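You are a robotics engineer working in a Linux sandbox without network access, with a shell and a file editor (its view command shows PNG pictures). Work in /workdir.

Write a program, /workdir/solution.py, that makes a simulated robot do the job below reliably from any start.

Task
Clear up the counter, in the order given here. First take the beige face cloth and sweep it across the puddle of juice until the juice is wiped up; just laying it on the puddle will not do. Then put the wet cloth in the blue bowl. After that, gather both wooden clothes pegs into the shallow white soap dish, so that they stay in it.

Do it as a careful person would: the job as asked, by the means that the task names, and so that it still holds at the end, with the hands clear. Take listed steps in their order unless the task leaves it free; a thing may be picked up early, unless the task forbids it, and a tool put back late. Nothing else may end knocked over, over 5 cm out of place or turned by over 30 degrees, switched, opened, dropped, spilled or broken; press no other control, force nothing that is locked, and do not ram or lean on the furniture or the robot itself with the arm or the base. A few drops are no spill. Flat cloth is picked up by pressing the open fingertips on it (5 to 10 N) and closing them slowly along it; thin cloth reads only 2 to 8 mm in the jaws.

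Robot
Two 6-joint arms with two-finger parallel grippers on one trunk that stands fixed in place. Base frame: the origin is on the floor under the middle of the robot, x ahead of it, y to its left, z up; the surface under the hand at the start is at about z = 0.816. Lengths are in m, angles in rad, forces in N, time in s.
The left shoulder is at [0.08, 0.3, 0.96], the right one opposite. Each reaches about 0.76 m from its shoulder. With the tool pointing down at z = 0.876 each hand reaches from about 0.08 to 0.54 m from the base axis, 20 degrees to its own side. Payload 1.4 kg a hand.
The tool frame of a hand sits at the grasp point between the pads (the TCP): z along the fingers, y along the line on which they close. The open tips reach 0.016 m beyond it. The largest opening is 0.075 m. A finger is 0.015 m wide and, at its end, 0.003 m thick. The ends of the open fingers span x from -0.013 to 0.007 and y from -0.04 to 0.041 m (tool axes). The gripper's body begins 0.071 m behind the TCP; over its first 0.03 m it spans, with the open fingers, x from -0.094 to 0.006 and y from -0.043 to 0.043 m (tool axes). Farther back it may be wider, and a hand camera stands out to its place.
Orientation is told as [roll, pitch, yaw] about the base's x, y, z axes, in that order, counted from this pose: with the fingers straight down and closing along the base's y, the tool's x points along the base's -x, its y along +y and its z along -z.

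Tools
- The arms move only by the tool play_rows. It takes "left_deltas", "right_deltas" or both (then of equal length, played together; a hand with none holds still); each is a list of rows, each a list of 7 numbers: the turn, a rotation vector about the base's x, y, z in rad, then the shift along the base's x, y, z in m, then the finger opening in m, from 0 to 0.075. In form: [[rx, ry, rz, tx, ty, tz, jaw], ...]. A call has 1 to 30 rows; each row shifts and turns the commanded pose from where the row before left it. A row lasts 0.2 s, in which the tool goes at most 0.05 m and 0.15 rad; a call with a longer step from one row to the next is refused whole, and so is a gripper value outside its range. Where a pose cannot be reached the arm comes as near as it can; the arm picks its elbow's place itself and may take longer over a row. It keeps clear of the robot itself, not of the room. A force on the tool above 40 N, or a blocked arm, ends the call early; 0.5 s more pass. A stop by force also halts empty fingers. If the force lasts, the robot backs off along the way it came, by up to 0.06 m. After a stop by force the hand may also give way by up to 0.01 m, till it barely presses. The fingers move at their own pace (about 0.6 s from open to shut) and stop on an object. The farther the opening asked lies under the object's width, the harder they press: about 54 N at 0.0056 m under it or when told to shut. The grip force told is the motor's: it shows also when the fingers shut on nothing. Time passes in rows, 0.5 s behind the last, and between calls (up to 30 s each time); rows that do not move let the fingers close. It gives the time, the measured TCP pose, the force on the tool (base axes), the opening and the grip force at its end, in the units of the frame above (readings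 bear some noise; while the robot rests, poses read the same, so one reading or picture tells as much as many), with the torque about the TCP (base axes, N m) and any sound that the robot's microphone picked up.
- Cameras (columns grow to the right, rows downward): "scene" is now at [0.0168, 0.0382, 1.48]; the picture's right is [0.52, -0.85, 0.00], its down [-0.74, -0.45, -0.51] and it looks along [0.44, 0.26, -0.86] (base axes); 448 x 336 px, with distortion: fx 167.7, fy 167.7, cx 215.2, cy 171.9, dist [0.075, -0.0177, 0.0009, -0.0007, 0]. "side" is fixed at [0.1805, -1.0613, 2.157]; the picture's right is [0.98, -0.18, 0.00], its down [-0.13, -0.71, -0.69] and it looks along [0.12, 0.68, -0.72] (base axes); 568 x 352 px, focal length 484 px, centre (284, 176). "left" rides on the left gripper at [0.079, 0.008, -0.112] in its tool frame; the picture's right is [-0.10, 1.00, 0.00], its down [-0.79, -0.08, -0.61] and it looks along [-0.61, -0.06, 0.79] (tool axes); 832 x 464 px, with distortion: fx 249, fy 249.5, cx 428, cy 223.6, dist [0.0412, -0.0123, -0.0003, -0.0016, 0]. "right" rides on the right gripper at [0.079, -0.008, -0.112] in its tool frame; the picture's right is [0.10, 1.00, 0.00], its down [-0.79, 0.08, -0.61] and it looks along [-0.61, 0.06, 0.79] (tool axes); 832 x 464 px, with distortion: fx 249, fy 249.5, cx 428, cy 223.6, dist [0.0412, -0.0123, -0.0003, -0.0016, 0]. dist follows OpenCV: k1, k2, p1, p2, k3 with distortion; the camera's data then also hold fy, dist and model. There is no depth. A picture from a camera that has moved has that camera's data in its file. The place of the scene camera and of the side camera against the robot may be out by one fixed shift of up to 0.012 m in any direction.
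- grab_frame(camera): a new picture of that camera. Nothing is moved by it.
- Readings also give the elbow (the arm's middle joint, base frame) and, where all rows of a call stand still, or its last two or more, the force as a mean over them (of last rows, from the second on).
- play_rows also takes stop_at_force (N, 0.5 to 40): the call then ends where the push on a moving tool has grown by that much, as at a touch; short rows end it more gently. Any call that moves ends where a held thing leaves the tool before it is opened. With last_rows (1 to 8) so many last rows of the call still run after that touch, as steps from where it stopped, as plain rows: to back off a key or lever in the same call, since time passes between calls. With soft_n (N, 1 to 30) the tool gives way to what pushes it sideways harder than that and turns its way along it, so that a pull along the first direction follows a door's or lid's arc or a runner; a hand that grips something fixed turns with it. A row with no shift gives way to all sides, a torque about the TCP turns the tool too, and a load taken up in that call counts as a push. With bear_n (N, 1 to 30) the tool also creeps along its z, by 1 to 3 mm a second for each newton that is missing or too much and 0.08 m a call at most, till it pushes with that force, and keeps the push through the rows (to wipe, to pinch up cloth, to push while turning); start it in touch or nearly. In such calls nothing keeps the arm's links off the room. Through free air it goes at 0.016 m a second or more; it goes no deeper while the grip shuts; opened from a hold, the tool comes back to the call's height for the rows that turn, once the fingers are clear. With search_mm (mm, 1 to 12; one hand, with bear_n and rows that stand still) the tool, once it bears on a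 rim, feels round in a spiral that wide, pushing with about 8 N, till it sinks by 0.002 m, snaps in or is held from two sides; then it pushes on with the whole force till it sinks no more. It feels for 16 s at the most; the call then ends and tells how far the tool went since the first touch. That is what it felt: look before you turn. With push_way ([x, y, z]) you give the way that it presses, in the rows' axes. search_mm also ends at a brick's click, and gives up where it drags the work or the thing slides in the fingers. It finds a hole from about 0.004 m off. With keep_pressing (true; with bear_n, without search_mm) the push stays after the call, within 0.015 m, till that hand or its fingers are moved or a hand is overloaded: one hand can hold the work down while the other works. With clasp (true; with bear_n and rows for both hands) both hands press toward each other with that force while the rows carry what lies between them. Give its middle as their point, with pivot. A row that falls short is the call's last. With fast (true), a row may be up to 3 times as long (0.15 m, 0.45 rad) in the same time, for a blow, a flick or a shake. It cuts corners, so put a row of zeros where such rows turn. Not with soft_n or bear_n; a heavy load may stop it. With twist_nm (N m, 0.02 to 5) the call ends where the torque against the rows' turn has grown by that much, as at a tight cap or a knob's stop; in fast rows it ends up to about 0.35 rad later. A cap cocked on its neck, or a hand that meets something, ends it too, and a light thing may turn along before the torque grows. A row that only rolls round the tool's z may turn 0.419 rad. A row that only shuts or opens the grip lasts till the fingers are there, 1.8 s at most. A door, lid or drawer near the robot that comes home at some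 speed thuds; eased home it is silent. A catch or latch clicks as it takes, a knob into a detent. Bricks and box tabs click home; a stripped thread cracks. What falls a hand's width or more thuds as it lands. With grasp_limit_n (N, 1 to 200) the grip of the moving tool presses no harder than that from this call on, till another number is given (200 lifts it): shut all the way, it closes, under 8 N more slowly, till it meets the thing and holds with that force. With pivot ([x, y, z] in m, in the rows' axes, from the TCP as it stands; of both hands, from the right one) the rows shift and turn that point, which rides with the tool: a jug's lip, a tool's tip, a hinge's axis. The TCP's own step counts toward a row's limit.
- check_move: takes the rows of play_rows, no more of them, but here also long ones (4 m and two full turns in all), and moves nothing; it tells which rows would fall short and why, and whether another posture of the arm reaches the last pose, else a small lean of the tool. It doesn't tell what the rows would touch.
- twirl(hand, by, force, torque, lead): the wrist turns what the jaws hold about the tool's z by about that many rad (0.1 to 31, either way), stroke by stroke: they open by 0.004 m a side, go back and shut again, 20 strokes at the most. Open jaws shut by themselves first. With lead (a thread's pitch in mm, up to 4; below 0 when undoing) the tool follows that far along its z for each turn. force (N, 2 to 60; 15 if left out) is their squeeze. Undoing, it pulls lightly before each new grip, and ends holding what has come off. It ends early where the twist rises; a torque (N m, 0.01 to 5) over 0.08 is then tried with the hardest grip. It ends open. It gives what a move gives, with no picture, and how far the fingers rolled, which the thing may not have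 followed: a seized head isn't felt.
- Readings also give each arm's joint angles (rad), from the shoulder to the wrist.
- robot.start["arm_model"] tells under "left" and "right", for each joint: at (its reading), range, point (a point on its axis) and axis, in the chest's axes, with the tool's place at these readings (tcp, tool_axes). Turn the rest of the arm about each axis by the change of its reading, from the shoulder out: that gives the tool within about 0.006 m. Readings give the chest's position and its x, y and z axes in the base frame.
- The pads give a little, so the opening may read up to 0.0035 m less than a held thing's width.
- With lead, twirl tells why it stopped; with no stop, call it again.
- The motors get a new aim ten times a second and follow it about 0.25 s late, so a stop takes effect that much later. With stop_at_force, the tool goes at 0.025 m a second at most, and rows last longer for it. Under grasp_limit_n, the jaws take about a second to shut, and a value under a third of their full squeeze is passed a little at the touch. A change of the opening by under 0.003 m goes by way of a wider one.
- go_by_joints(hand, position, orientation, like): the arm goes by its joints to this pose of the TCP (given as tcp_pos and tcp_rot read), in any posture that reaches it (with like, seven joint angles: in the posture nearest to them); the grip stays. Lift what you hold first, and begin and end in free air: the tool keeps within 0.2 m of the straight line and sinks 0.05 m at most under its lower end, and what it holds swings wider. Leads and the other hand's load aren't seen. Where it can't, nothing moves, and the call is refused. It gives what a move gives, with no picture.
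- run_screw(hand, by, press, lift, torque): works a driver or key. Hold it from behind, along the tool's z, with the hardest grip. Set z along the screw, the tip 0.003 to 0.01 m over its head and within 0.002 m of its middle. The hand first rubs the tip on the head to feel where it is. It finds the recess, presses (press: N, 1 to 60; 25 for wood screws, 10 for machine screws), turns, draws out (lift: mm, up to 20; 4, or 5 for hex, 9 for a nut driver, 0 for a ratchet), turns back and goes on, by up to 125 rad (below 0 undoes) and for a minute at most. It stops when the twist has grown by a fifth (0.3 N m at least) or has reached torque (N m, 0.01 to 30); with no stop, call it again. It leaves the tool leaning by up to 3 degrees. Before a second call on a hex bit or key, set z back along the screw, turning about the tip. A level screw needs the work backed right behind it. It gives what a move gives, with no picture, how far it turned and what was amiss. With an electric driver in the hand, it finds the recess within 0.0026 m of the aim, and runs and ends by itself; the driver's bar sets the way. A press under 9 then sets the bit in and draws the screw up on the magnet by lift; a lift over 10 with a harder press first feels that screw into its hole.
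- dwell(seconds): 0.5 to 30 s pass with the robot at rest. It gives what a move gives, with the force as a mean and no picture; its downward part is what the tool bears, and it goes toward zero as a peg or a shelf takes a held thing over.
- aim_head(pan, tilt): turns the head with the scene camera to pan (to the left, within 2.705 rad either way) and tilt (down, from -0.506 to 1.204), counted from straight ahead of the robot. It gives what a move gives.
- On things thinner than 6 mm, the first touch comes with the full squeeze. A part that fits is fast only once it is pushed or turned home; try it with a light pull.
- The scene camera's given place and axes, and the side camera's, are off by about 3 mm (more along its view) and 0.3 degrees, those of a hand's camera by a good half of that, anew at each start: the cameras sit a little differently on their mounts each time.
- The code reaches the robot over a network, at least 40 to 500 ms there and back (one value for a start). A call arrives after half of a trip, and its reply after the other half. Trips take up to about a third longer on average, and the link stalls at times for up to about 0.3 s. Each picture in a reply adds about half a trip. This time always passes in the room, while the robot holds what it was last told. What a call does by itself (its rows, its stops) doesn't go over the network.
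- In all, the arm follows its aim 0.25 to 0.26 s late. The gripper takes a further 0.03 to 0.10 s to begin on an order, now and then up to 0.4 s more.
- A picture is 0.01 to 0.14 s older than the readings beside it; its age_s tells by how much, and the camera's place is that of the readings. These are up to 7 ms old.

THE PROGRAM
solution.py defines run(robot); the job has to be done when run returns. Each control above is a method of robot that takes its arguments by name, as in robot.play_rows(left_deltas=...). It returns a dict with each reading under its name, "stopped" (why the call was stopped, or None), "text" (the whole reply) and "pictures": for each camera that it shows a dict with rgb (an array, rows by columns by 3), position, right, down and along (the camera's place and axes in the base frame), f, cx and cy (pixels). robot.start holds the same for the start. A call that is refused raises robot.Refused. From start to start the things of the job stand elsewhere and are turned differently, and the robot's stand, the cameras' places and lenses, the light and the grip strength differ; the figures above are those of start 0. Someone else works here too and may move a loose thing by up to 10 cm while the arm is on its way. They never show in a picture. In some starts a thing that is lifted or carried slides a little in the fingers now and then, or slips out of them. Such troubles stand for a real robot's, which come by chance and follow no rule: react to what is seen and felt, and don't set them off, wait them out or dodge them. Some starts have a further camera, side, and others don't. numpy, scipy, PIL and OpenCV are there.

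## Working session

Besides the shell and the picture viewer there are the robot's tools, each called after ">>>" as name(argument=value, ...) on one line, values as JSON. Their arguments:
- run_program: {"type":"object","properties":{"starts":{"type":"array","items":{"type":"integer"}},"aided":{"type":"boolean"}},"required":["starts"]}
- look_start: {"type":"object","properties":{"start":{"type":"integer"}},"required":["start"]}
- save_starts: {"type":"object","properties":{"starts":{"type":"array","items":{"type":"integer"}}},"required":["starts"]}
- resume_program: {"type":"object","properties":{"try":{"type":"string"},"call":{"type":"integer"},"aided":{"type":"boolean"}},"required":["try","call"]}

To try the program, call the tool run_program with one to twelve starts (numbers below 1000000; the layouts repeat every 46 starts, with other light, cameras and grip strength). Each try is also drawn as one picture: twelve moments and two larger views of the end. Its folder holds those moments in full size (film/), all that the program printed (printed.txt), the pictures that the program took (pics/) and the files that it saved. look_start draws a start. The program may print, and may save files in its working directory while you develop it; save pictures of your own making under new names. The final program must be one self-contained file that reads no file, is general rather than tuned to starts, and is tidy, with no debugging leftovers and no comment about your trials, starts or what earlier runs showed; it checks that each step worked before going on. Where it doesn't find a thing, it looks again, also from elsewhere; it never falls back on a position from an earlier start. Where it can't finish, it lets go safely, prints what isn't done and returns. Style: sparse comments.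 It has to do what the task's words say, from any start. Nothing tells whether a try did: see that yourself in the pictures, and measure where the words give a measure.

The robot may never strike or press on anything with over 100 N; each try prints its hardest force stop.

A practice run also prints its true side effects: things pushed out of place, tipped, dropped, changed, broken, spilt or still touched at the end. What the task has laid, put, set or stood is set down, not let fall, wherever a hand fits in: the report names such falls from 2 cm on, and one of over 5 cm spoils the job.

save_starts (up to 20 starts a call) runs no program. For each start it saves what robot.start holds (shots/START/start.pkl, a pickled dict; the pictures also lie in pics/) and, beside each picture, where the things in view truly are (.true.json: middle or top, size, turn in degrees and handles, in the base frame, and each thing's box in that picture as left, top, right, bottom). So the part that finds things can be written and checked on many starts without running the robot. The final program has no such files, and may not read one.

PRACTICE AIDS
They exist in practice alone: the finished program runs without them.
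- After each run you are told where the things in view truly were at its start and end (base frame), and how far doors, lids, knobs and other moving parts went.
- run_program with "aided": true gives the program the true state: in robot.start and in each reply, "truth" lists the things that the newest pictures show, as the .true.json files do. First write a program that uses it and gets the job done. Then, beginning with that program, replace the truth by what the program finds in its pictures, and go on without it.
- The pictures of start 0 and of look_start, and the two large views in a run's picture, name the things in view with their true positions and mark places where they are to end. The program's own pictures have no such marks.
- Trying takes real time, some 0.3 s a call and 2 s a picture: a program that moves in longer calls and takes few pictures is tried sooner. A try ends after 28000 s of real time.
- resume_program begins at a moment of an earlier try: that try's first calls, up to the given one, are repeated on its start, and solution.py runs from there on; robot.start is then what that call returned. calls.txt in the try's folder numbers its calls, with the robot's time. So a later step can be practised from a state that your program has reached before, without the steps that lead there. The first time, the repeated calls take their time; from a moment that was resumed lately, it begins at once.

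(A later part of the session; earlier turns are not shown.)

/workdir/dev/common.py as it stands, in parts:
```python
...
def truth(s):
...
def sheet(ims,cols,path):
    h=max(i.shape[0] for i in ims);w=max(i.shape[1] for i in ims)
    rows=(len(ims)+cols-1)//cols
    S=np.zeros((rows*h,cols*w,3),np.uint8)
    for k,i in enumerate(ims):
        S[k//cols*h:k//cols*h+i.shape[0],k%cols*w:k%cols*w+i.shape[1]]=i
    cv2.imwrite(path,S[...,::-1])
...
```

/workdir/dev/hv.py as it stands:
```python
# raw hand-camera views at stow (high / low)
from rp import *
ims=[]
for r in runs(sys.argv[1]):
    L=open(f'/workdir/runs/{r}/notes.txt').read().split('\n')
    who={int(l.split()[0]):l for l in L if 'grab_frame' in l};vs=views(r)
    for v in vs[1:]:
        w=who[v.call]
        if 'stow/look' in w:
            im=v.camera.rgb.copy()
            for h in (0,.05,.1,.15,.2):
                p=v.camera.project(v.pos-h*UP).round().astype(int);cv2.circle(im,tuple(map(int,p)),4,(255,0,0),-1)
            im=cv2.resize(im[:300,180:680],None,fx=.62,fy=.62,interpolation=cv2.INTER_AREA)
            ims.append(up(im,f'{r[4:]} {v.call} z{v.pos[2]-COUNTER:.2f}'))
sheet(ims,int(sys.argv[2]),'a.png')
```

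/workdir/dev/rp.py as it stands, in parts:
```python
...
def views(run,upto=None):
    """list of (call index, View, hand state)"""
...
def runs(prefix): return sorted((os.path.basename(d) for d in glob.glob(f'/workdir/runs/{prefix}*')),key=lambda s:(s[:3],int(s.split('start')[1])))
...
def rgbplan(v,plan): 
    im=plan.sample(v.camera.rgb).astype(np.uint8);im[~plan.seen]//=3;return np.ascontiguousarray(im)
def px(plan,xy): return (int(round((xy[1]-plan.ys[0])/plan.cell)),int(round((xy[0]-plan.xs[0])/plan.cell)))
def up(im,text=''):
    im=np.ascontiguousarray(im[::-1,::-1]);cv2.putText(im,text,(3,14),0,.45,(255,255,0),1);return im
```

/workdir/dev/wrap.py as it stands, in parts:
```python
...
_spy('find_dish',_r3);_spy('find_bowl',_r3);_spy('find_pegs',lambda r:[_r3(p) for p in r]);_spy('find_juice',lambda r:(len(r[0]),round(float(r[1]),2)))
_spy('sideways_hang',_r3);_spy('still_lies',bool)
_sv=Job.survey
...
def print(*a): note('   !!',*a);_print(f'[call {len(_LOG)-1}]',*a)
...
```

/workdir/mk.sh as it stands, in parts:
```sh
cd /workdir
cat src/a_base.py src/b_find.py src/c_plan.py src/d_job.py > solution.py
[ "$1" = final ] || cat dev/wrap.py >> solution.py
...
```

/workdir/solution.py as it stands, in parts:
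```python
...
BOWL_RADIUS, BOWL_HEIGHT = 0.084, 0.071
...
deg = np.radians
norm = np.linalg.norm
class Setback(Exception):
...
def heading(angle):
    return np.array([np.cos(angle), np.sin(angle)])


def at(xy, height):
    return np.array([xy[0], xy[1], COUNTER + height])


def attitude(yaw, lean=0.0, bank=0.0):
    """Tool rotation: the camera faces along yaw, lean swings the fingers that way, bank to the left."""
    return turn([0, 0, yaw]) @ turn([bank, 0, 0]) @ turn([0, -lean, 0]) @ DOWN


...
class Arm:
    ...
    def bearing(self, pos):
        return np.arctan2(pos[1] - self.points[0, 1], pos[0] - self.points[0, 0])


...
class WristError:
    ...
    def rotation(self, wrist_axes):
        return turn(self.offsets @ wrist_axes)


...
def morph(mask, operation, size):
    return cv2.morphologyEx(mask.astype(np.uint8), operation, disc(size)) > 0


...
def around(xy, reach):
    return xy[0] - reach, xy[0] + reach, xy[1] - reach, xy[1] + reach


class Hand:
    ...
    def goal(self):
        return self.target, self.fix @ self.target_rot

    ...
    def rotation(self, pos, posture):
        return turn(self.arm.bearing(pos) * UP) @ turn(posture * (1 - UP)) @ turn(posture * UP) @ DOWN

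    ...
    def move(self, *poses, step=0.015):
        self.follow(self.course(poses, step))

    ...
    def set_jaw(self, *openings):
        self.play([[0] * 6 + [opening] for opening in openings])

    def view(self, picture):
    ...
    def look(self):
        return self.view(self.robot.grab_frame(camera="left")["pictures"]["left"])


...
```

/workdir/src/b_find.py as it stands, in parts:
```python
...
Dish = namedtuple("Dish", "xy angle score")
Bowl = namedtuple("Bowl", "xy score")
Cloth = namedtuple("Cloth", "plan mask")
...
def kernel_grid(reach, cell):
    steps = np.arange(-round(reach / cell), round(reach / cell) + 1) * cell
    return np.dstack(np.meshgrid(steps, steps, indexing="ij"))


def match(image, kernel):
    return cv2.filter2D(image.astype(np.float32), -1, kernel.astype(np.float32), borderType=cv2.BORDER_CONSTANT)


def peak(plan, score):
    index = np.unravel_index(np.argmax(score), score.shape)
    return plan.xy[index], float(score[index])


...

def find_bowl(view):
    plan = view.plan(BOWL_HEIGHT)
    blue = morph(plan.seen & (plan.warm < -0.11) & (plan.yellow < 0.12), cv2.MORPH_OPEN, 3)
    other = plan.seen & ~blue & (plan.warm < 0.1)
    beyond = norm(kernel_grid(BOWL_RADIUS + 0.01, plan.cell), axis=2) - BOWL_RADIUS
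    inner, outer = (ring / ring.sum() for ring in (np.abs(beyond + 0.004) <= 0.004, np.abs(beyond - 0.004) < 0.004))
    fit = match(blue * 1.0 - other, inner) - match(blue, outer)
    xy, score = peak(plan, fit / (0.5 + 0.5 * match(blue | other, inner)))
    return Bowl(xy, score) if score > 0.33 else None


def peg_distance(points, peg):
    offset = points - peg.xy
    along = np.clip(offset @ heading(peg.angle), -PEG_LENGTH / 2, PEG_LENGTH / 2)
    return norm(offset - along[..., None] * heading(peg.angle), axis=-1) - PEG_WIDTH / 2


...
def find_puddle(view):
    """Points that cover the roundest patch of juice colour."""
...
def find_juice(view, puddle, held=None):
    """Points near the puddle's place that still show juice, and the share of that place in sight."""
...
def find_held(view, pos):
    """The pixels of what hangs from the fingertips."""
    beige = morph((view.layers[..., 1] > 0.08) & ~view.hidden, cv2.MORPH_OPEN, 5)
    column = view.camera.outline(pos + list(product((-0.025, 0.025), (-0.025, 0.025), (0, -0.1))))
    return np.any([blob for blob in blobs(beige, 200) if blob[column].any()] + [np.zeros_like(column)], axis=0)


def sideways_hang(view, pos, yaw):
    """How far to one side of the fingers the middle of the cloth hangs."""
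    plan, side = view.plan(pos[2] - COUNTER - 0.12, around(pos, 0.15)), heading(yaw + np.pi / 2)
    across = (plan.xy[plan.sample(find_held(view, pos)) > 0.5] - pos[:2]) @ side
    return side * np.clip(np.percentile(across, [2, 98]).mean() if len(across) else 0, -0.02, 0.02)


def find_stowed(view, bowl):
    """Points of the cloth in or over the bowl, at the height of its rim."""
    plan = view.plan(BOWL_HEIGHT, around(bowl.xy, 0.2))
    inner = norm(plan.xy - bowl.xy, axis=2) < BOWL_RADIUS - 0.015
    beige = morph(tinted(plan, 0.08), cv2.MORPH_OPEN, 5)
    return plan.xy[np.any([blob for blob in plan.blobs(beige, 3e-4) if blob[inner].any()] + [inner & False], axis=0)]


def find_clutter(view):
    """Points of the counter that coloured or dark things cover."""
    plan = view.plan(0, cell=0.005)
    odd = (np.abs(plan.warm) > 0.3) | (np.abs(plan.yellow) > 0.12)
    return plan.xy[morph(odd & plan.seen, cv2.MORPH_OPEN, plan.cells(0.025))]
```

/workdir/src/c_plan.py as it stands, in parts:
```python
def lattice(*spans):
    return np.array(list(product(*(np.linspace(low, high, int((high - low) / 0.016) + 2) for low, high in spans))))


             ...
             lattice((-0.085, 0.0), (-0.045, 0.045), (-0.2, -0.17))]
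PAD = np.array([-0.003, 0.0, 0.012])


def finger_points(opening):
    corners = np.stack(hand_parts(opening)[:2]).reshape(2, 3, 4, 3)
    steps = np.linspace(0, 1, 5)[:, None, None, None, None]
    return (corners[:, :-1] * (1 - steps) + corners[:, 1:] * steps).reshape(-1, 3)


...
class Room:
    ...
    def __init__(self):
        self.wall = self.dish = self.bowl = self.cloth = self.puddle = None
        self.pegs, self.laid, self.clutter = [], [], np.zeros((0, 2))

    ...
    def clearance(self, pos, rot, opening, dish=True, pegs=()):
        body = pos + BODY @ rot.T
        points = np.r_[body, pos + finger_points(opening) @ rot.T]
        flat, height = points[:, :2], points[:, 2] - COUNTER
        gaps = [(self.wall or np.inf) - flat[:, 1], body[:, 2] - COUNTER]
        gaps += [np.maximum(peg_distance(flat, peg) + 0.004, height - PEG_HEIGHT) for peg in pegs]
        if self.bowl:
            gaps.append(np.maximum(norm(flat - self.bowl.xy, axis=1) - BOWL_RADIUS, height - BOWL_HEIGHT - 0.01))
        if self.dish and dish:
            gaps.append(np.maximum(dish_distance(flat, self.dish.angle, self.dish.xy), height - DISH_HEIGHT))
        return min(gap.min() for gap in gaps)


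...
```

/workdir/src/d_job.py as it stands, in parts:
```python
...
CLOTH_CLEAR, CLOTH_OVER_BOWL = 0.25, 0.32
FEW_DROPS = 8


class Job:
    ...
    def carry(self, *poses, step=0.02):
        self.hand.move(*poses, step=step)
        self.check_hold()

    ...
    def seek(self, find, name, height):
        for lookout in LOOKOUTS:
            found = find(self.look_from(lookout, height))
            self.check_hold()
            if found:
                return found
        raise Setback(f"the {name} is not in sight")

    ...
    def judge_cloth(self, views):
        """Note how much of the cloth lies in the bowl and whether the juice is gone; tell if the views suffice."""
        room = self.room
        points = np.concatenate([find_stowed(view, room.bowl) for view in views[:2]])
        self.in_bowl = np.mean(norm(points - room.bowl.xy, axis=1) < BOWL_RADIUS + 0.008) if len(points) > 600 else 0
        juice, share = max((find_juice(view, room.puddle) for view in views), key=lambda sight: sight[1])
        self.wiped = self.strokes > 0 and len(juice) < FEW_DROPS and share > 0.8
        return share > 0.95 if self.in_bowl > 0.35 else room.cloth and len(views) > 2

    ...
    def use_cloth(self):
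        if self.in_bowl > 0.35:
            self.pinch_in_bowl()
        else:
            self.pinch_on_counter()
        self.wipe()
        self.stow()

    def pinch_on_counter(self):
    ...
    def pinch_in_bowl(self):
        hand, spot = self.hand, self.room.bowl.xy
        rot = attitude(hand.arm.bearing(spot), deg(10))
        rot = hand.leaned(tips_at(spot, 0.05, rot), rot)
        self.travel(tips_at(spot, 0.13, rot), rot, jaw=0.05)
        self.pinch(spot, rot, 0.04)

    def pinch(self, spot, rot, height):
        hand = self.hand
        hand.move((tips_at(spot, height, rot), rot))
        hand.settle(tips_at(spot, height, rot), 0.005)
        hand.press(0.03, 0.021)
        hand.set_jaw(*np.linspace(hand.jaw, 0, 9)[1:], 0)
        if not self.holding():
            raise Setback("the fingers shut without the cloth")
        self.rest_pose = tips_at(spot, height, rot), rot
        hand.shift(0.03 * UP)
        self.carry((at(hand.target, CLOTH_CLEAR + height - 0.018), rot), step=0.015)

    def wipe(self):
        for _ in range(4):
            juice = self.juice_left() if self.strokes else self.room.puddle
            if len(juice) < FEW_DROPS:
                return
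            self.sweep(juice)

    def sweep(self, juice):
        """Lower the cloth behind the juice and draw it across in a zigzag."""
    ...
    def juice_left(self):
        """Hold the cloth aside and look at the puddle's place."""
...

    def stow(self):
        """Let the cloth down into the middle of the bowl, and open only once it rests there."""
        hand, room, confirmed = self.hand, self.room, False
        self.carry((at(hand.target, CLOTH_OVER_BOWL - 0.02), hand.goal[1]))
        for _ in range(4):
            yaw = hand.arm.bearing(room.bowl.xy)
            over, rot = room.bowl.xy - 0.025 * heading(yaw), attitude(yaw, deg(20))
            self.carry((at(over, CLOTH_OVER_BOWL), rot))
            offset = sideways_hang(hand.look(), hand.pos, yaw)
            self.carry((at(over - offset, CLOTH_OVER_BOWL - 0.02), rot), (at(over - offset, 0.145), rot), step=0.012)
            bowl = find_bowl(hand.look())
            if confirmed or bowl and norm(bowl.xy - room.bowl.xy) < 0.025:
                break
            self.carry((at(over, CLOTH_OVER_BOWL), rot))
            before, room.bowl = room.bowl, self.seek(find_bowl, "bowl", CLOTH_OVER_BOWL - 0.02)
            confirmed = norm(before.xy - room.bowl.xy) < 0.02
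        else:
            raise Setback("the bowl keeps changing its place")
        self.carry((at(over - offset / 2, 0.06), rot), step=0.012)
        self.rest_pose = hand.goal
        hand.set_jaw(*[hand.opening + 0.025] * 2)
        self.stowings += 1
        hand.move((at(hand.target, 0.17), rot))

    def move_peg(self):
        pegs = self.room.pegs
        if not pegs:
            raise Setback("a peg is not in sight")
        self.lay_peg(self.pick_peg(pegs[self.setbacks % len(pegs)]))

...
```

```bash
cd /workdir; cp -r src src_v2; python3 - <<'E'
import re
def sub(f,a,b):
    s=open(f).read();assert s.count(a)==1,(f,a,s.count(a));open(f,'w').write(s.replace(a,b))
B='src/b_find.py';C='src/c_plan.py';D='src/d_job.py'
sub(B,'Bowl = namedtuple("Bowl", "xy score")','Bowl = namedtuple("Bowl", "xy rim score")')
s=open(B).read();a=s.index('def find_bowl');b=s.index('def peg_distance')
s=s[:a]+'''def find_bowl(view):
    """The rim's height is fitted too, as the camera's own height is uncertain."""
    best = Bowl(None, 0, 0)
    for error in (0, -0.007, 0.007, 0.014):
        plan = view.plan(BOWL_HEIGHT + error)
        blue = morph(plan.seen & (plan.warm < -0.11) & (plan.yellow < 0.12), cv2.MORPH_OPEN, 3)
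        other = plan.seen & ~blue & (plan.warm < 0.1)
        beyond = norm(kernel_grid(BOWL_RADIUS + 0.01, plan.cell), axis=2) - BOWL_RADIUS
        inner, outer = (ring / ring.sum() for ring in (np.abs(beyond + 0.004) <= 0.004, np.abs(beyond - 0.004) < 0.004))
        fit = match(blue * 1.0 - other, inner) - match(blue, outer)
        xy, score = peak(plan, fit / (0.5 + 0.5 * match(blue | other, inner)))
        best = max(best, Bowl(xy, BOWL_HEIGHT + error, score - 1.5 * abs(error)), key=lambda bowl: bowl.score)
    return best if best.score > 0.33 else None


'''+s[b:]
open(B,'w').write(s)
sub(B,'plan = view.plan(BOWL_HEIGHT, around(bowl.xy, 0.2))','plan = view.plan(bowl.rim, around(bowl.xy, 0.2))')
sub(B,'def find_clutter','''def find_overhang(view, bowl):
    """The direction in which cloth hangs over the half of the rim that faces the camera, if any does."""
    offsets = find_stowed(view, bowl) - bowl.xy
    facing = offsets @ (view.camera.position[:2] - bowl.xy) > 0
    outside = offsets[facing & (norm(offsets, axis=1) > BOWL_RADIUS + 0.003)]
    return outside.mean(0) / norm(outside.mean(0)) if len(outside) > 60 else None


def find_clutter''')
sub(C,'PAD = np.array([-0.003, 0.0, 0.012])\n','PAD = np.array([-0.003, 0.0, 0.012])\nLOAD = PAD + lattice((-0.04, 0.04), (0, 0), (0, 0))\n')
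sub(C,'''        points = np.r_[body, pos + finger_points(opening) @ rot.T]
''','''        tips = finger_points(opening) if opening else np.r_[finger_points(0), LOAD]
        points = np.r_[body, pos + tips @ rot.T]
''')
sub(C,'self.pegs, self.laid, self.clutter = [], [], np.zeros((0, 2))','self.pegs, self.laid, self.juice, self.clutter = [], [], [], np.zeros((0, 2))')
sub(D,'''        self.wiped = self.strokes > 0 and len(juice) < FEW_DROPS and share > 0.8
''','''        clean = len(juice) < TRACE * len(room.puddle)
        self.wiped = self.strokes > 0 and clean and share > 0.8
        room.juice = room.puddle if not self.strokes else [] if clean else juice
''')
sub(D,'FEW_DROPS = 8\n','FEW_DROPS, TRACE = 8, 0.025\n')
sub(D,'''            self.pinch_in_bowl()
        else:
            self.pinch_on_counter()
        self.wipe()
''','''            self.pinch_in_bowl()
        else:
            self.pinch_on_counter()
        if self.in_bowl <= 0.35 or not self.wiped:
            self.wipe()
''')
sub(D,'''        hand.set_jaw(*np.linspace(hand.jaw, 0, 9)[1:], 0)
''','''        with suppress(Setback):  # a fold that is still forming may be reported as lost
            hand.set_jaw(*np.linspace(hand.jaw, 0, 9)[1:])
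        hand.set_jaw(0)
''')
sub(D,'''        for _ in range(4):
            juice = self.juice_left() if self.strokes else self.room.puddle
            if len(juice) < FEW_DROPS:
                return
            self.sweep(juice)
''','''        juice = self.room.juice if len(self.room.juice) else self.juice_left()
        for _ in range(4):
            if len(juice) >= FEW_DROPS:
                self.sweep(juice)
                juice = self.juice_left()
''')
s=open(D).read();a=s.index('    def stow(self)');b=s.index('    def move_peg')
s=s[:a]+'''    def dip(self):
        """Hang the cloth into the bowl, making sure of the bowl's place; return the spot and the rotation."""
        hand, room, confirmed = self.hand, self.room, False
        self.carry((at(hand.target, CLOTH_OVER_BOWL - 0.02), hand.goal[1]))
        for _ in range(4):
            yaw = hand.arm.bearing(room.bowl.xy)
            over, rot = room.bowl.xy - 0.025 * heading(yaw), attitude(yaw, deg(20))
            self.carry((at(over, CLOTH_OVER_BOWL), rot))
            offset = sideways_hang(hand.look(), hand.pos, yaw)
            self.carry((at(over - offset, CLOTH_OVER_BOWL - 0.02), rot), (at(over - offset, 0.145), rot), step=0.012)
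            bowl = find_bowl(hand.look())
            found = bowl and norm(bowl.xy - room.bowl.xy) < 0.03
            if found or confirmed:
                room.bowl = bowl if found else room.bowl
                return room.bowl.xy - 0.02 * heading(yaw) - offset / 2, rot
            self.carry((at(over, CLOTH_OVER_BOWL), rot))
            before, room.bowl = room.bowl, self.seek(find_bowl, "bowl", CLOTH_OVER_BOWL - 0.02)
            confirmed = norm(before.xy - room.bowl.xy) < 0.025
        raise Setback("the bowl keeps changing its place")

    def stow(self):
        """Let the cloth down into the bowl, draw in what hangs over the rim, and open only once it rests."""
        hand, room = self.hand, self.room
        spot, rot = self.dip()
        self.carry((at(spot, 0.06), rot), step=0.012)
        for height in (0.15, 0.19, 0.23):
            outward = find_overhang(hand.look(), room.bowl)
            if outward is None:
                break
            spot = room.bowl.xy - 0.02 * outward
            self.carry((at(spot - 0.025 * outward, height), rot), (at(spot, 0.06), rot), step=0.012)
        self.rest_pose = hand.goal
        hand.set_jaw(*[hand.opening + 0.025] * 2)
        self.stowings += 1
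        hand.move((at(hand.target, 0.17), rot))

'''+s[b:]
open(D,'w').write(s)
E
sed -i "s/_spy('sideways_hang',_r3);/_spy('sideways_hang',_r3);_spy('find_overhang',_r3);/" dev/wrap.py
cat > dev/deep.py <<'E'
_pp=plan_pinch
def plan_pinch(hand,room,cloth):
    plan,mask=cloth;c=plan.xy[mask].mean(0)
    return _pp(hand,room,Cloth(plan,mask&(norm(plan.xy-c+[.02,0],axis=2)<.075)))
Job.pegs_done=lambda s:True
E
sh mk.sh; cat dev/deep.py >> solution.py; cd dev; python3 - <<'E'
from common import *
for s in range(46):
    t=truth(s);print(s+46,t['face cloth'][0]['centre'][:2],t['small plastic bowl'][0]['centre'][:2],end=' | ')
E
```

```text
1125 solution.py
46 [0.715, 0.378] [0.515, 0.008] | 47 [0.715, 0.278] [0.52, 0.0] | 48 [0.765, 0.328] [0.504, -0.018] | 49 [0.765, 0.278] [0.564, -0.082] | 50 [0.715, 0.278] [0.519, 0.01] | 51 [0.715, 0.278] [0.425, -0.043] | 52 [0.765, 0.278] [0.508, -0.031] | 53 [0.765, 0.328] [0.519, -0.015] | 54 [0.765, 0.328] [0.495, -0.056] | 55 [0.715, 0.378] [0.468, -0.014] | 56 [0.765, 0.328] [0.526, -0.022] | 57 [0.765, 0.378] [0.507, 0.03] | 58 [0.715, 0.378] [0.452, 0.013] | 59 [0.765, 0.328] [0.541, -0.021] | 60 [0.765, 0.278] [0.51, -0.093] | 61 [0.715, 0.278] [0.475, -0.107] | 62 [0.765, 0.328] [0.512, -0.037] | 63 [0.765, 0.378] [0.527, 0.054] | 64 [0.765, 0.328] [0.485, -0.069] | 65 [0.765, 0.328] [0.532, 0.007] | 66 [0.765, 0.328] [0.549, 0.014] | 67 [0.765, 0.328] [0.52, 0.005] | 68 [0.715, 0.328] [0.465, -0.069] | 69 [0.765, 0.328] [0.517, -0.077] | 70 [0.765, 0.328] [0.56, 0.033] | 71 [0.715, 0.328] [0.44, 0.02] | 72 [0.765, 0.328] [0.515, -0.022] | 73 [0.765, 0.328] [0.508, 0.039] | 74 [0.765, 0.378] [0.541, 0.011] | 75 [0.765, 0.328] [0.529, -0.053] | 76 [0.765, 0.378] [0.484, 0.054] | 77 [0.765, 0.378] [0.509, 0.035] | 78 [0.765,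 0.278] [0.532, -0.075] | 79 [0.715, 0.328] [0.52, 0.05] | 80 [0.765, 0.328] [0.487, -0.036] | 81 [0.765, 0.328] [0.483, 0.013] | 82 [0.765, 0.328] [0.543, 0.017] | 83 [0.715, 0.328] [0.426, -0.054] | 84 [0.715, 0.278] [0.488, -0.117] | 85 [0.765, 0.278] [0.553, -0.044] | 86 [0.765, 0.328] [0.487, -0.019] | 87 [0.765, 0.328] [0.502, 0.013] | 88 [0.765, 0.278] [0.499, -0.098] | 89 [0.715, 0.328] [0.484, 0.074] | 90 [0.765, 0.328] [0.456, 0.024] | 91 [0.765, 0.378] [0.523, 0.072] | 
```

>>> run_program(starts=[47,68,71,79,83,89], aided=true)

```text
start 47: the program ran to its end; ended at 91 s after 41 calls; force stops 0; side effects: none; picture: runs/016_start47/film.png
truly, at the start (base frame, m): face cloth middle [0.715, 0.278, 0.82]; small plastic bowl middle [0.52, 0.0, 0.852], turned -90.0 degrees; clothes peg middle [0.388, 0.258, 0.821], turned -134.0 degrees; soap dish middle [0.496, 0.372, 0.828], turned -92.0 degrees; clothes peg middle [0.388, 0.013, 0.821], turned 23.0 degrees; top towel drawer middle [0.543, 0.194, 0.657], slid to 0.0 (shut 0.0, open 0.4); nail brush middle [0.68, 0.08, 0.833], turned -5.0 degrees; sponge middle [0.68, -0.03, 0.832]; left cupboard door middle [0.359, -0.291, 0.443], turned to 0.0 degrees (shut 0.0, open 95.0)
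truly, at the end (base frame, m): face cloth middle [0.501, -0.005, 0.856]; small plastic bowl middle [0.52, 0.0, 0.852], turned -90.0 degrees; clothes peg middle [0.388, 0.258, 0.821], turned -134.0 degrees; soap dish middle [0.496, 0.372, 0.828], turned -92.0 degrees; clothes peg middle [0.388, 0.013, 0.821], turned 23.0 degrees; nail brush middle [0.68, 0.08, 0.833], turned -5.0 degrees; sponge middle [0.68, -0.03, 0.832]; left cupboard door middle [0.359, -0.291, 0.443], turned to 0.0 degrees (shut 0.0, open 95.0); top towel drawer middle [0.543, 0.194, 0.657], slid to 0.0 (shut 0.0, open 0.4)
truly, parts that move: top towel drawer slides from 0 (shut) to 400 (open) mm: 0 at the start, 0 to 0 on the way, 0 at the end; left cupboard door turns from 0 (shut) to 95 (open) degrees: 0 at the start, 0 to 0 on the way, 0 at the end; shower gel bottle flip lid turns from 0 (shut) to 150 (open) degrees: -0 at the start, -0 to -0 on the way, -0 at the end; conditioner bottle flip lid turns from 0 (shut) to 150 (open) degrees: -0 at the start, -0 to -0 on the way, -0 at the end; cream cleaner flip lid turns from 0 (shut) to 150 (open) degrees: -0 at the start, -0 to -0 on the way, -0 at the end; spray bottle trigger turns from 0 (shut) to 20 (open) degrees: -0 at the start, -0 to -0 on the way, -0 at the end; second towel drawer slides from 0 (shut) to 400 (open) mm: 0 at the start, 0 to 0 on the way, 0 at the end

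start 68: the program ran to its end; ended at 112 s after 46 calls; force stops 0; side effects: none; picture: runs/016_start68/film.png
truly, at the start (base frame, m): face cloth middle [0.715, 0.328, 0.82]; small plastic bowl middle [0.465, -0.069, 0.852], turned -98.0 degrees; clothes peg middle [0.402, 0.248, 0.821], turned -18.0 degrees; soap dish middle [0.508, 0.412, 0.828], turned 98.0 degrees; clothes peg middle [0.383, 0.081, 0.821], turned 119.0 degrees; top towel drawer middle [0.543, 0.244, 0.657], slid to 0.0 (shut 0.0, open 0.4); nail brush middle [0.68, 0.13, 0.833], turned -5.0 degrees; sponge middle [0.68, 0.02, 0.832]; left cupboard door middle [0.359, -0.241, 0.443], turned to 0.0 degrees (shut 0.0, open 95.0)
truly, at the end (base frame, m): face cloth middle [0.458, -0.062, 0.85]; small plastic bowl middle [0.465, -0.069, 0.852], turned -98.0 degrees; clothes peg middle [0.365, 0.23, 0.821], turned -43.0 degrees; soap dish middle [0.508, 0.412, 0.828], turned 98.0 degrees; clothes peg middle [0.383, 0.081, 0.821], turned 119.0 degrees; nail brush middle [0.68, 0.13, 0.833], turned -5.0 degrees; sponge middle [0.68, 0.02, 0.832]; left cupboard door middle [0.359, -0.241, 0.443], turned to 0.0 degrees (shut 0.0, open 95.0)
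truly, parts that move: top towel drawer slides from 0 (shut) to 400 (open) mm: 0 at the start, 0 to 0 on the way, 0 at the end; left cupboard door turns from 0 (shut) to 95 (open) degrees: 0 at the start, 0 to 0 on the way, 0 at the end; shower gel bottle flip lid turns from 0 (shut) to 150 (open) degrees: -0 at the start, -0 to -0 on the way, -0 at the end; conditioner bottle flip lid turns from 0 (shut) to 150 (open) degrees: -0 at the start, -0 to -0 on the way, -0 at the end; cream cleaner flip lid turns from 0 (shut) to 150 (open) degrees: -0 at the start, -0 to -0 on the way, -0 at the end; spray bottle trigger turns from 0 (shut) to 20 (open) degrees: -0 at the start, -0 to -0 on the way, -0 at the end; second towel drawer slides from 0 (shut) to 400 (open) mm: 0 at the start, 0 to 0 on the way, 0 at the end

start 71: the program ran to its end; ended at 86 s after 37 calls; force stops 0; side effects: none; picture: runs/016_start71/film.png
truly, at the start (base frame, m): face cloth middle [0.715, 0.328, 0.82]; small plastic bowl middle [0.44, 0.02, 0.852], turned 89.0 degrees; clothes peg middle [0.434, 0.305, 0.821], turned 1.0 degrees; soap dish middle [0.495, 0.429, 0.828], turned -19.0 degrees; clothes peg middle [0.381, 0.201, 0.821], turned -38.0 degrees; top towel drawer middle [0.543, 0.244, 0.657], slid to 0.0 (shut 0.0, open 0.4); nail brush middle [0.68, 0.13, 0.833], turned -5.0 degrees; sponge middle [0.68, 0.02, 0.832]; left cupboard door middle [0.359, -0.241, 0.443], turned to 0.0 degrees (shut 0.0, open 95.0)
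truly, at the end (base frame, m): face cloth middle [0.423, 0.031, 0.854]; small plastic bowl middle [0.44, 0.02, 0.852], turned 89.0 degrees; clothes peg middle [0.434, 0.305, 0.821], turned 1.0 degrees; soap dish middle [0.495, 0.429, 0.828], turned -19.0 degrees; clothes peg middle [0.372, 0.202, 0.821], turned -47.0 degrees; nail brush middle [0.68, 0.13, 0.833], turned -5.0 degrees; sponge middle [0.68, 0.02, 0.832]; left cupboard door middle [0.359, -0.241, 0.443], turned to 0.0 degrees (shut 0.0, open 95.0)
truly, parts that move: top towel drawer slides from 0 (shut) to 400 (open) mm: 0 at the start, 0 to 0 on the way, 0 at the end; left cupboard door turns from 0 (shut) to 95 (open) degrees: 0 at the start, 0 to 0 on the way, 0 at the end; shower gel bottle flip lid turns from 0 (shut) to 150 (open) degrees: -0 at the start, -0 to -0 on the way, -0 at the end; conditioner bottle flip lid turns from 0 (shut) to 150 (open) degrees: -0 at the start, -0 to -0 on the way, -0 at the end; cream cleaner flip lid turns from 0 (shut) to 150 (open) degrees: -0 at the start, -0 to -0 on the way, -0 at the end; second towel drawer slides from 0 (shut) to 400 (open) mm: 0 at the start, 0 to 0 on the way, 0 at the end

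start 79: the program ran to its end; ended at 93 s after 38 calls; force stops 0; side effects: none; picture: runs/016_start79/film.png
truly, at the start (base frame, m): face cloth middle [0.715, 0.328, 0.82]; small plastic bowl middle [0.52, 0.05, 0.852], turned -90.0 degrees; clothes peg middle [0.364, 0.348, 0.821], turned -61.0 degrees; soap dish middle [0.509, 0.39, 0.828], turned 2.0 degrees; clothes peg middle [0.4, 0.065, 0.821], turned 70.0 degrees; top towel drawer middle [0.543, 0.244, 0.657], slid to 0.0 (shut 0.0, open 0.4); nail brush middle [0.68, 0.13, 0.833], turned -5.0 degrees; sponge middle [0.68, 0.02, 0.832]; left cupboard door middle [0.359, -0.241, 0.443], turned to 0.0 degrees (shut 0.0, open 95.0)
truly, at the end (base frame, m): face cloth middle [0.502, 0.052, 0.853]; small plastic bowl middle [0.52, 0.05, 0.852], turned -90.0 degrees; clothes peg middle [0.364, 0.348, 0.821], turned -61.0 degrees; soap dish middle [0.509, 0.39, 0.828], turned 2.0 degrees; clothes peg middle [0.4, 0.065, 0.821], turned 70.0 degrees; nail brush middle [0.68, 0.13, 0.833], turned -5.0 degrees; sponge middle [0.68, 0.02, 0.832]; left cupboard door middle [0.359, -0.241, 0.443], turned to 0.0 degrees (shut 0.0, open 95.0)
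truly, parts that move: top towel drawer slides from 0 (shut) to 400 (open) mm: 0 at the start, 0 to 0 on the way, 0 at the end; left cupboard door turns from 0 (shut) to 95 (open) degrees: 0 at the start, 0 to 0 on the way, 0 at the end; shower gel bottle flip lid turns from 0 (shut) to 150 (open) degrees: -0 at the start, -0 to -0 on the way, -0 at the end; conditioner bottle flip lid turns from 0 (shut) to 150 (open) degrees: -0 at the start, -0 to -0 on the way, -0 at the end; cream cleaner flip lid turns from 0 (shut) to 150 (open) degrees: -0 at the start, -0 to -0 on the way, -0 at the end; spray bottle trigger turns from 0 (shut) to 20 (open) degrees: -0 at the start, -0 to -0 on the way, -0 at the end; second towel drawer slides from 0 (shut) to 400 (open) mm: 0 at the start, 0 to 0 on the way, 0 at the end

start 83: the program ran to its end; ended at 93 s after 37 calls; force stops 0; side effects: none; picture: runs/016_start83/film.png
truly, at the start (base frame, m): face cloth middle [0.715, 0.328, 0.82]; small plastic bowl middle [0.426, -0.054, 0.852], turned -26.0 degrees; clothes peg middle [0.389, 0.273, 0.821], turned 107.0 degrees; soap dish middle [0.414, 0.438, 0.828], turned -126.0 degrees; clothes peg middle [0.385, 0.131, 0.821], turned 166.0 degrees; top towel drawer middle [0.543, 0.244, 0.657], slid to 0.0 (shut 0.0, open 0.4); nail brush middle [0.68, 0.13, 0.833], turned -5.0 degrees; sponge middle [0.68, 0.02, 0.832]; left cupboard door middle [0.359, -0.241, 0.443], turned to 0.0 degrees (shut 0.0, open 95.0)
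truly, at the end (base frame, m): face cloth middle [0.41, -0.043, 0.853]; small plastic bowl middle [0.426, -0.054, 0.852], turned -26.0 degrees; clothes peg middle [0.375, 0.277, 0.821], turned 81.0 degrees; soap dish middle [0.414, 0.438, 0.828], turned -126.0 degrees; clothes peg middle [0.385, 0.131, 0.821], turned 166.0 degrees; nail brush middle [0.68, 0.13, 0.833], turned -5.0 degrees; sponge middle [0.68, 0.02, 0.832]; left cupboard door middle [0.359, -0.241, 0.443], turned to 0.0 degrees (shut 0.0, open 95.0)
truly, parts that move: top towel drawer slides from 0 (shut) to 400 (open) mm: 0 at the start, 0 to 0 on the way, 0 at the end; left cupboard door turns from 0 (shut) to 95 (open) degrees: 0 at the start, 0 to 0 on the way, 0 at the end; shower gel bottle flip lid turns from 0 (shut) to 150 (open) degrees: -0 at the start, -0 to -0 on the way, -0 at the end; conditioner bottle flip lid turns from 0 (shut) to 150 (open) degrees: -0 at the start, -0 to -0 on the way, -0 at the end; cream cleaner flip lid turns from 0 (shut) to 150 (open) degrees: -0 at the start, -0 to -0 on the way, -0 at the end; spray bottle trigger turns from 0 (shut) to 20 (open) degrees: -0 at the start, -0 to -0 on the way, -0 at the end; second towel drawer slides from 0 (shut) to 400 (open) mm: 0 at the start, 0 to 0 on the way, 0 at the end

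start 89: the program ran to its end; ended at 205 s after 90 calls; force stops 0; side effects: none; picture: runs/016_start89/film.png
truly, at the start (base frame, m): face cloth middle [0.715, 0.328, 0.82]; small plastic bowl middle [0.484, 0.074, 0.852], turned -93.0 degrees; clothes peg middle [0.383, 0.29, 0.821], turned -98.0 degrees; soap dish middle [0.455, 0.456, 0.828], turned -92.0 degrees; clothes peg middle [0.383, 0.22, 0.821], turned -3.0 degrees; top towel drawer middle [0.543, 0.244, 0.657], slid to 0.0 (shut 0.0, open 0.4); nail brush middle [0.68, 0.13, 0.833], turned -5.0 degrees; sponge middle [0.68, 0.02, 0.832]; left cupboard door middle [0.359, -0.241, 0.443], turned to 0.0 degrees (shut 0.0, open 95.0)
truly, at the end (base frame, m): face cloth middle [0.478, 0.061, 0.853]; small plastic bowl middle [0.484, 0.074, 0.852], turned -92.0 degrees; clothes peg middle [0.382, 0.29, 0.821], turned -99.0 degrees; soap dish middle [0.455, 0.456, 0.828], turned -92.0 degrees; clothes peg middle [0.366, 0.216, 0.821], turned -11.0 degrees; nail brush middle [0.68, 0.13, 0.833], turned -5.0 degrees; sponge middle [0.68, 0.02, 0.832]; left cupboard door middle [0.359, -0.241, 0.443], turned to 0.0 degrees (shut 0.0, open 95.0)
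truly, parts that move: top towel drawer slides from 0 (shut) to 400 (open) mm: 0 at the start, 0 to 0 on the way, 0 at the end; left cupboard door turns from 0 (shut) to 95 (open) degrees: 0 at the start, 0 to 0 on the way, 0 at the end; shower gel bottle flip lid turns from 0 (shut) to 150 (open) degrees: -0 at the start, -0 to -0 on the way, -0 at the end; conditioner bottle flip lid turns from 0 (shut) to 150 (open) degrees: -0 at the start, -0 to -0 on the way, -0 at the end; cream cleaner flip lid turns from 0 (shut) to 150 (open) degrees: -0 at the start, -0 to -0 on the way, -0 at the end; spray bottle trigger turns from 0 (shut) to 20 (open) degrees: -0 at the start, -0 to -0 on the way, -0 at the end; second towel drawer slides from 0 (shut) to 400 (open) mm: 0 at the start, 0 to 0 on the way, 0 at the end
```

```bash
cd /workdir; for s in 47 68 71 79 83 89; do echo == $s; grep -h "overhang\|!!\|= survey\|find_juice\|pinch/set_jaw" runs/016_start$s/notes.txt | cut -c1-150 | sed 's/dish.*//' | tr '\n' ';' | sed 's/   # //g; s/find_//g'; echo; done; cd dev; python3 hv.py 016 6
```

```text
== 47
juice (960, 0.67);juice (1633, 1.0);juice (960, 0.67);juice (1633, 1.0);juice (1052, 0.61);   = survey in_bowl 0 wiped False ;15 30.0 pinch_on_counter/pinch/set_jaw/play [0.6979, 0.2771, 0.8395] [ -2. -43.   2.] F [-1.0, -0.1, 2.6] jaw 0.0036 57.9 ;16 30.9 pinch_on_counter/pinch/set_jaw/play [0.6979, 0.277, 0.8395] [ -2. -42.   2.] F [-1.8, 0.3, 3.1] jaw 0.0036 58.1 ;juice (0, 0.57);juice (0, 1.0);overhang None;juice (0, 0.65);juice (0, 1.0);   = survey in_bowl 1.0 wiped True ;
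== 68
juice (1161, 0.71);juice (1643, 1.0);juice (1161, 0.71);juice (1643, 1.0);juice (1047, 0.6);   = survey in_bowl 0 wiped False ;15 29.9 pinch_on_counter/pinch/set_jaw/play [0.6936, 0.3246, 0.8256] [  3. -45.  19.] F [3.2, -0.4, 2.5] jaw 0.0035 56.0 ;16 30.7 pinch_on_counter/pinch/set_jaw/play [0.6936, 0.3247, 0.8255] [  3. -45.  19.] F [4.0, -0.2, 3.3] jaw 0.0035 55.8 ;juice (268, 0.99);juice (0, 0.98);overhang None;juice (0, 0.66);juice (0, 1.0);   = survey in_bowl 1.0 wiped True ;
== 71
juice (1187, 0.68);juice (1690, 1.0);juice (1187, 0.68);juice (1690, 1.0);juice (1000, 0.57);   = survey in_bowl 0 wiped False ;13 28.4 pinch_on_counter/pinch/set_jaw/play [0.6948, 0.3269, 0.8365] [ -1. -47.   5.] F [-2.4, 0.0, 2.6] jaw 0.0037 50.0 ;14 29.3 pinch_on_counter/pinch/set_jaw/play [0.6948, 0.3269, 0.8365] [ -1. -47.   5.] F [-2.2, -0.3, 2.9] jaw 0.0037 49.8 ;juice (0, 1.0);overhang None;juice (0, 0.74);juice (0, 1.0);   = survey in_bowl 1.0 wiped True ;
== 79
juice (1007, 0.64);juice (1600, 1.0);juice (1007, 0.64);juice (1600, 1.0);juice (989, 0.58);   = survey in_bowl 0 wiped False ;14 31.7 pinch_on_counter/pinch/set_jaw/play [0.6975, 0.3259, 0.832] [ -5. -45.  27.] F [-3.3, 0.6, 3.1] jaw 0.0035 48.7 ;15 32.7 pinch_on_counter/pinch/set_jaw/play [0.6975, 0.3259, 0.832] [ -5. -45.  27.] F [-3.5, 0.3, 4.7] jaw 0.0035 49.0 ;juice (0, 1.0);overhang None;juice (0, 0.67);juice (0, 1.0);   = survey in_bowl 1.0 wiped True ;
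== 83
juice (1060, 0.65);juice (1599, 1.0);juice (1060, 0.65);juice (1599, 1.0);juice (1032, 0.59);   = survey in_bowl 0 wiped False ;13 34.7 pinch_on_counter/pinch/set_jaw/play [0.6978, 0.3382, 0.8395] [  1. -42.  -1.] F [8.8, 0.5, 3.6] jaw 0.0032 54.3 ;14 35.5 pinch_on_counter/pinch/set_jaw/play [0.6978, 0.338, 0.8392] [  1. -42.  -1.] F [4.0, -0.1, 3.8] jaw 0.0032 53.9 ;juice (0, 1.0);overhang None;juice (0, 0.69);juice (0, 1.0);   = survey in_bowl 1.0 wiped True ;
== 89
juice (1109, 0.64);juice (1664, 1.0);juice (1109, 0.64);juice (1664, 1.0);juice (880, 0.53);   = survey in_bowl 0 wiped False ;14 33.8 pinch_on_counter/pinch/set_jaw/play [0.6952, 0.3266, 0.8298] [  1. -45.   4.] F [-2.5, -0.4, 3.4] jaw 0.0067 9.9 ;15 34.6 pinch_on_counter/pinch/set_jaw/play [0.6952, 0.3266, 0.8298] [  1. -45.   4.] F [-3.2, -0.1, 3.2] jaw 0.0067 9.7 ;juice (0, 0.99);overhang [-0.599, 0.801];overhang None;juice (30, 0.7);juice (37, 1.0);   = survey in_bowl 1.0 wiped False ;45 106.6 pinch_in_bowl/pinch/set_jaw/play [0.4823, 0.0762, 0.8539] [  1.  -9. -26.] F [2.8, -1.6, 5.8] jaw 0.0088 46.3 ;46 107.4 pinch_in_bowl/pinch/set_jaw/play [0.4827, 0.076, 0.854] [  1.  -9. -26.] F [2.2, -2.0, 5.9] jaw 0.0088 46.9 ;juice (0, 1.0);overhang None;juice (0, 0.69);juice (0, 1.0);   = survey in_bowl 0.8725 wiped True ;73 174.7 pinch_in_bowl/pinch/set_jaw/play [0.4834, 0.0794, 0.8533] [  1.  -9. -26.] F [-3.7, 2.1, 3.9] jaw 0.0113 56.0 ;74 175.5 pinch_in_bowl/pinch/set_jaw/play [0.4835, 0.0794, 0.8533] [  1.  -9. -26.] F [-4.8, 1.9, 3.6] jaw 0.0113 56.0 ;overhang None;juice (0, 0.72);juice (0, 1.0);   = survey in_bowl 1.0 wiped True ;
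```

View /workdir/dev/a.png

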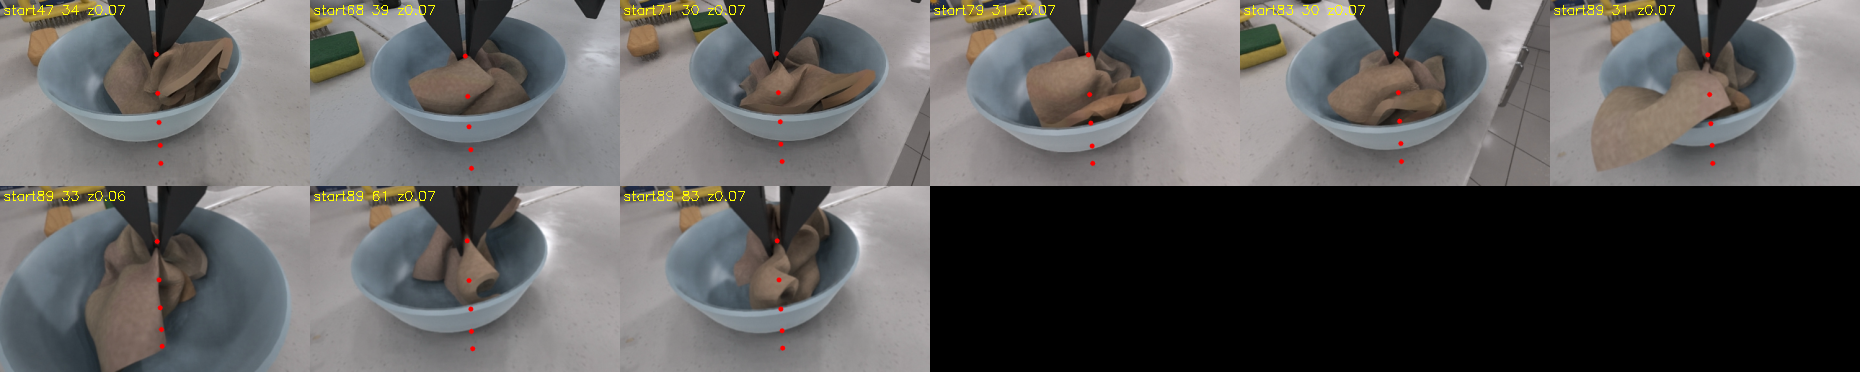

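```bash
cd /workdir/dev; cat > j2.py <<'E'
from rp import *
ims=[]
for r in runs(sys.argv[1]):
    L=open(f'/workdir/runs/{r}/notes.txt').read().split('\n')
    who={int(l.split()[0]):l for l in L if 'grab_frame' in l};vs=views(r,int(sys.argv[3]) if len(sys.argv)>3 else None);pud=None
    for v in vs[1:]:
        w=who[v.call]
        if pud is None: pud=find_puddle(v)
        if pud is None or not('survey' in w or 'juice_left' in w): continue
        j,sh=find_juice(v,pud,find_held(v,v.pos) if 'juice_left' in w else None)
        if sh<.85: continue
        plan=v.plan(0,around(pud.mean(0),.14),.001);im=rgbplan(v,plan).astype(float)
        g=im.mean(2,keepdims=True);im=np.ascontiguousarray(np.clip(g*1.2+(im-g)*2.5,0,255).astype(np.uint8))
        for p in j[::3]: cv2.circle(im,px(plan,p),0,(0,0,255),-1)
        ims.append(up(im,f'{r[9:]} {v.call} {len(j)}/{len(pud)}'))
sheet(ims,int(sys.argv[2]),'a.png')
E
python3 j2.py 016_start89 6; python3 -c "
import cv2;a=cv2.imread('a.png');cv2.imwrite('b.png',a)"; python3 j2.py 015_start59 6 60; python3 -c "
import cv2,numpy as np;a=cv2.imread('a.png');b=cv2.imread('b.png');cv2.imwrite('a.png',np.vstack([b,a]))"
```

```text
(no output)
```

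View /workdir/dev/a.png

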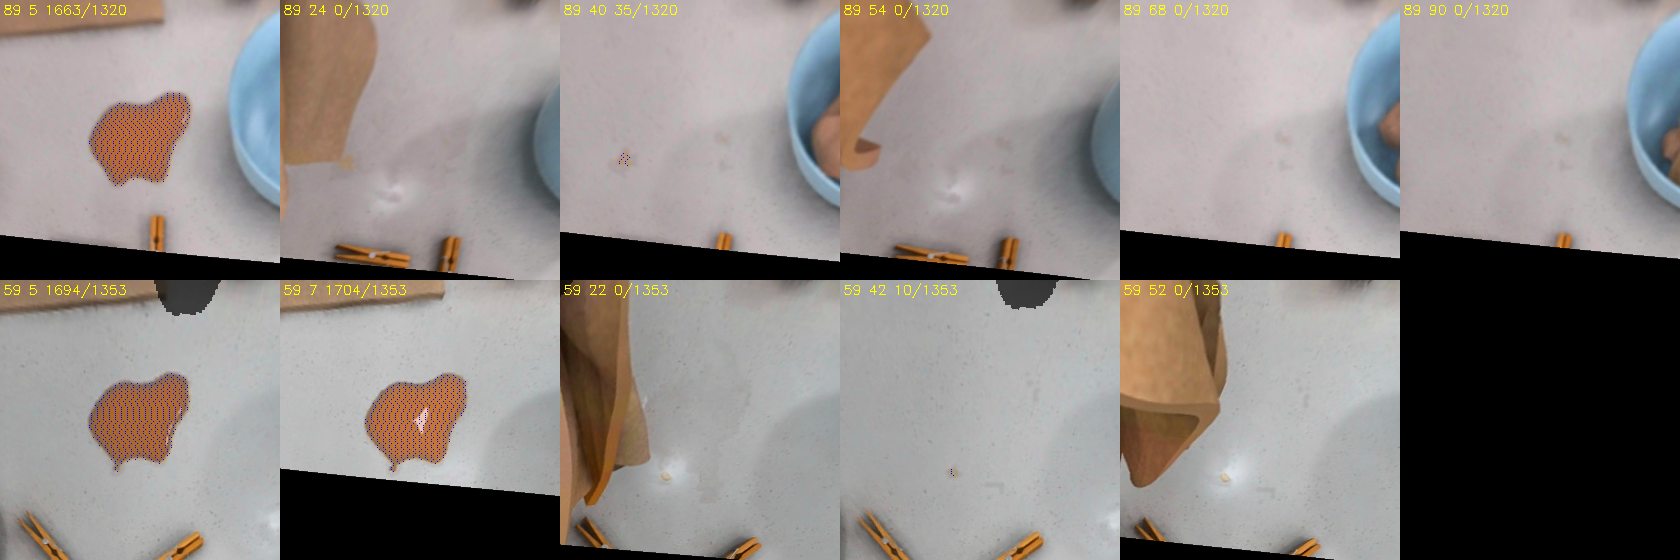

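```bash
cd /workdir/dev; cat > pm.py <<'E'
from rp import *
import re,ast
for pre in sys.argv[1:]:
  for r in runs(pre):
    L=[l for l in open(f'/workdir/runs/{r}/notes.txt') if '= survey' in l]
    P=[np.array(ast.literal_eval(re.search(r'loose (.*) laid',l).group(1))) for l in L]
    k=[i for i,l in enumerate(L) if 'in_bowl 0 ' not in l]
    if not k: continue
    a,b=P[0],P[k[0]]
    n=open(f'/workdir/runs/{r}/notes.txt').read().count('juice_left')
    print(r,[(f'{p[0]:.3f}',int(1000*norm(a[:,:2]-p[:2],axis=1).min())) for p in b])
E
python3 pm.py 013 014 015 016; python3 - <<'E'
from rp import *
v=views('016_start68',8)[1];plan=v.plan(0,(.2,.6,-.1,.6),.001);im=rgbplan(v,plan)
for x in (.3,.32,.34,.36): cv2.line(im,px(plan,(x,-.1)),px(plan,(x,-.05)),(255,0,0),1)
v=views('016_start68')[-2];plan=v.plan(0,(.2,.6,-.1,.6),.001);im2=rgbplan(v,plan)
sheet([up(im),up(im2)],2,'a.png')
E
```

```text
015_start46 [('0.359', 2), ('0.369', 17)]
015_start47 [('0.389', 2), ('0.388', 3)]
015_start48 [('0.452', 2), ('0.423', 1)]
015_start51 [('0.387', 21), ('0.421', 15)]
015_start54 [('0.425', 1), ('0.405', 2)]
015_start55 [('0.470', 7), ('0.380', 16)]
015_start56 [('0.448', 1), ('0.412', 1)]
015_start57 [('0.431', 3), ('0.512', 1)]
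015_start59 [('0.417', 1), ('0.429', 1)]
015_start60 [('0.423', 2), ('0.428', 3)]
015_start62 [('0.391', 1), ('0.542', 2)]
015_start63 [('0.402', 2), ('0.428', 2)]
016_start47 [('0.389', 3), ('0.387', 2)]
016_start68 [('0.369', 40), ('0.385', 2)]
016_start71 [('0.369', 10), ('0.432', 2)]
016_start79 [('0.402', 2), ('0.365', 1)]
016_start83 [('0.376', 15), ('0.384', 1)]
016_start89 [('0.383', 2), ('0.369', 20)]
```

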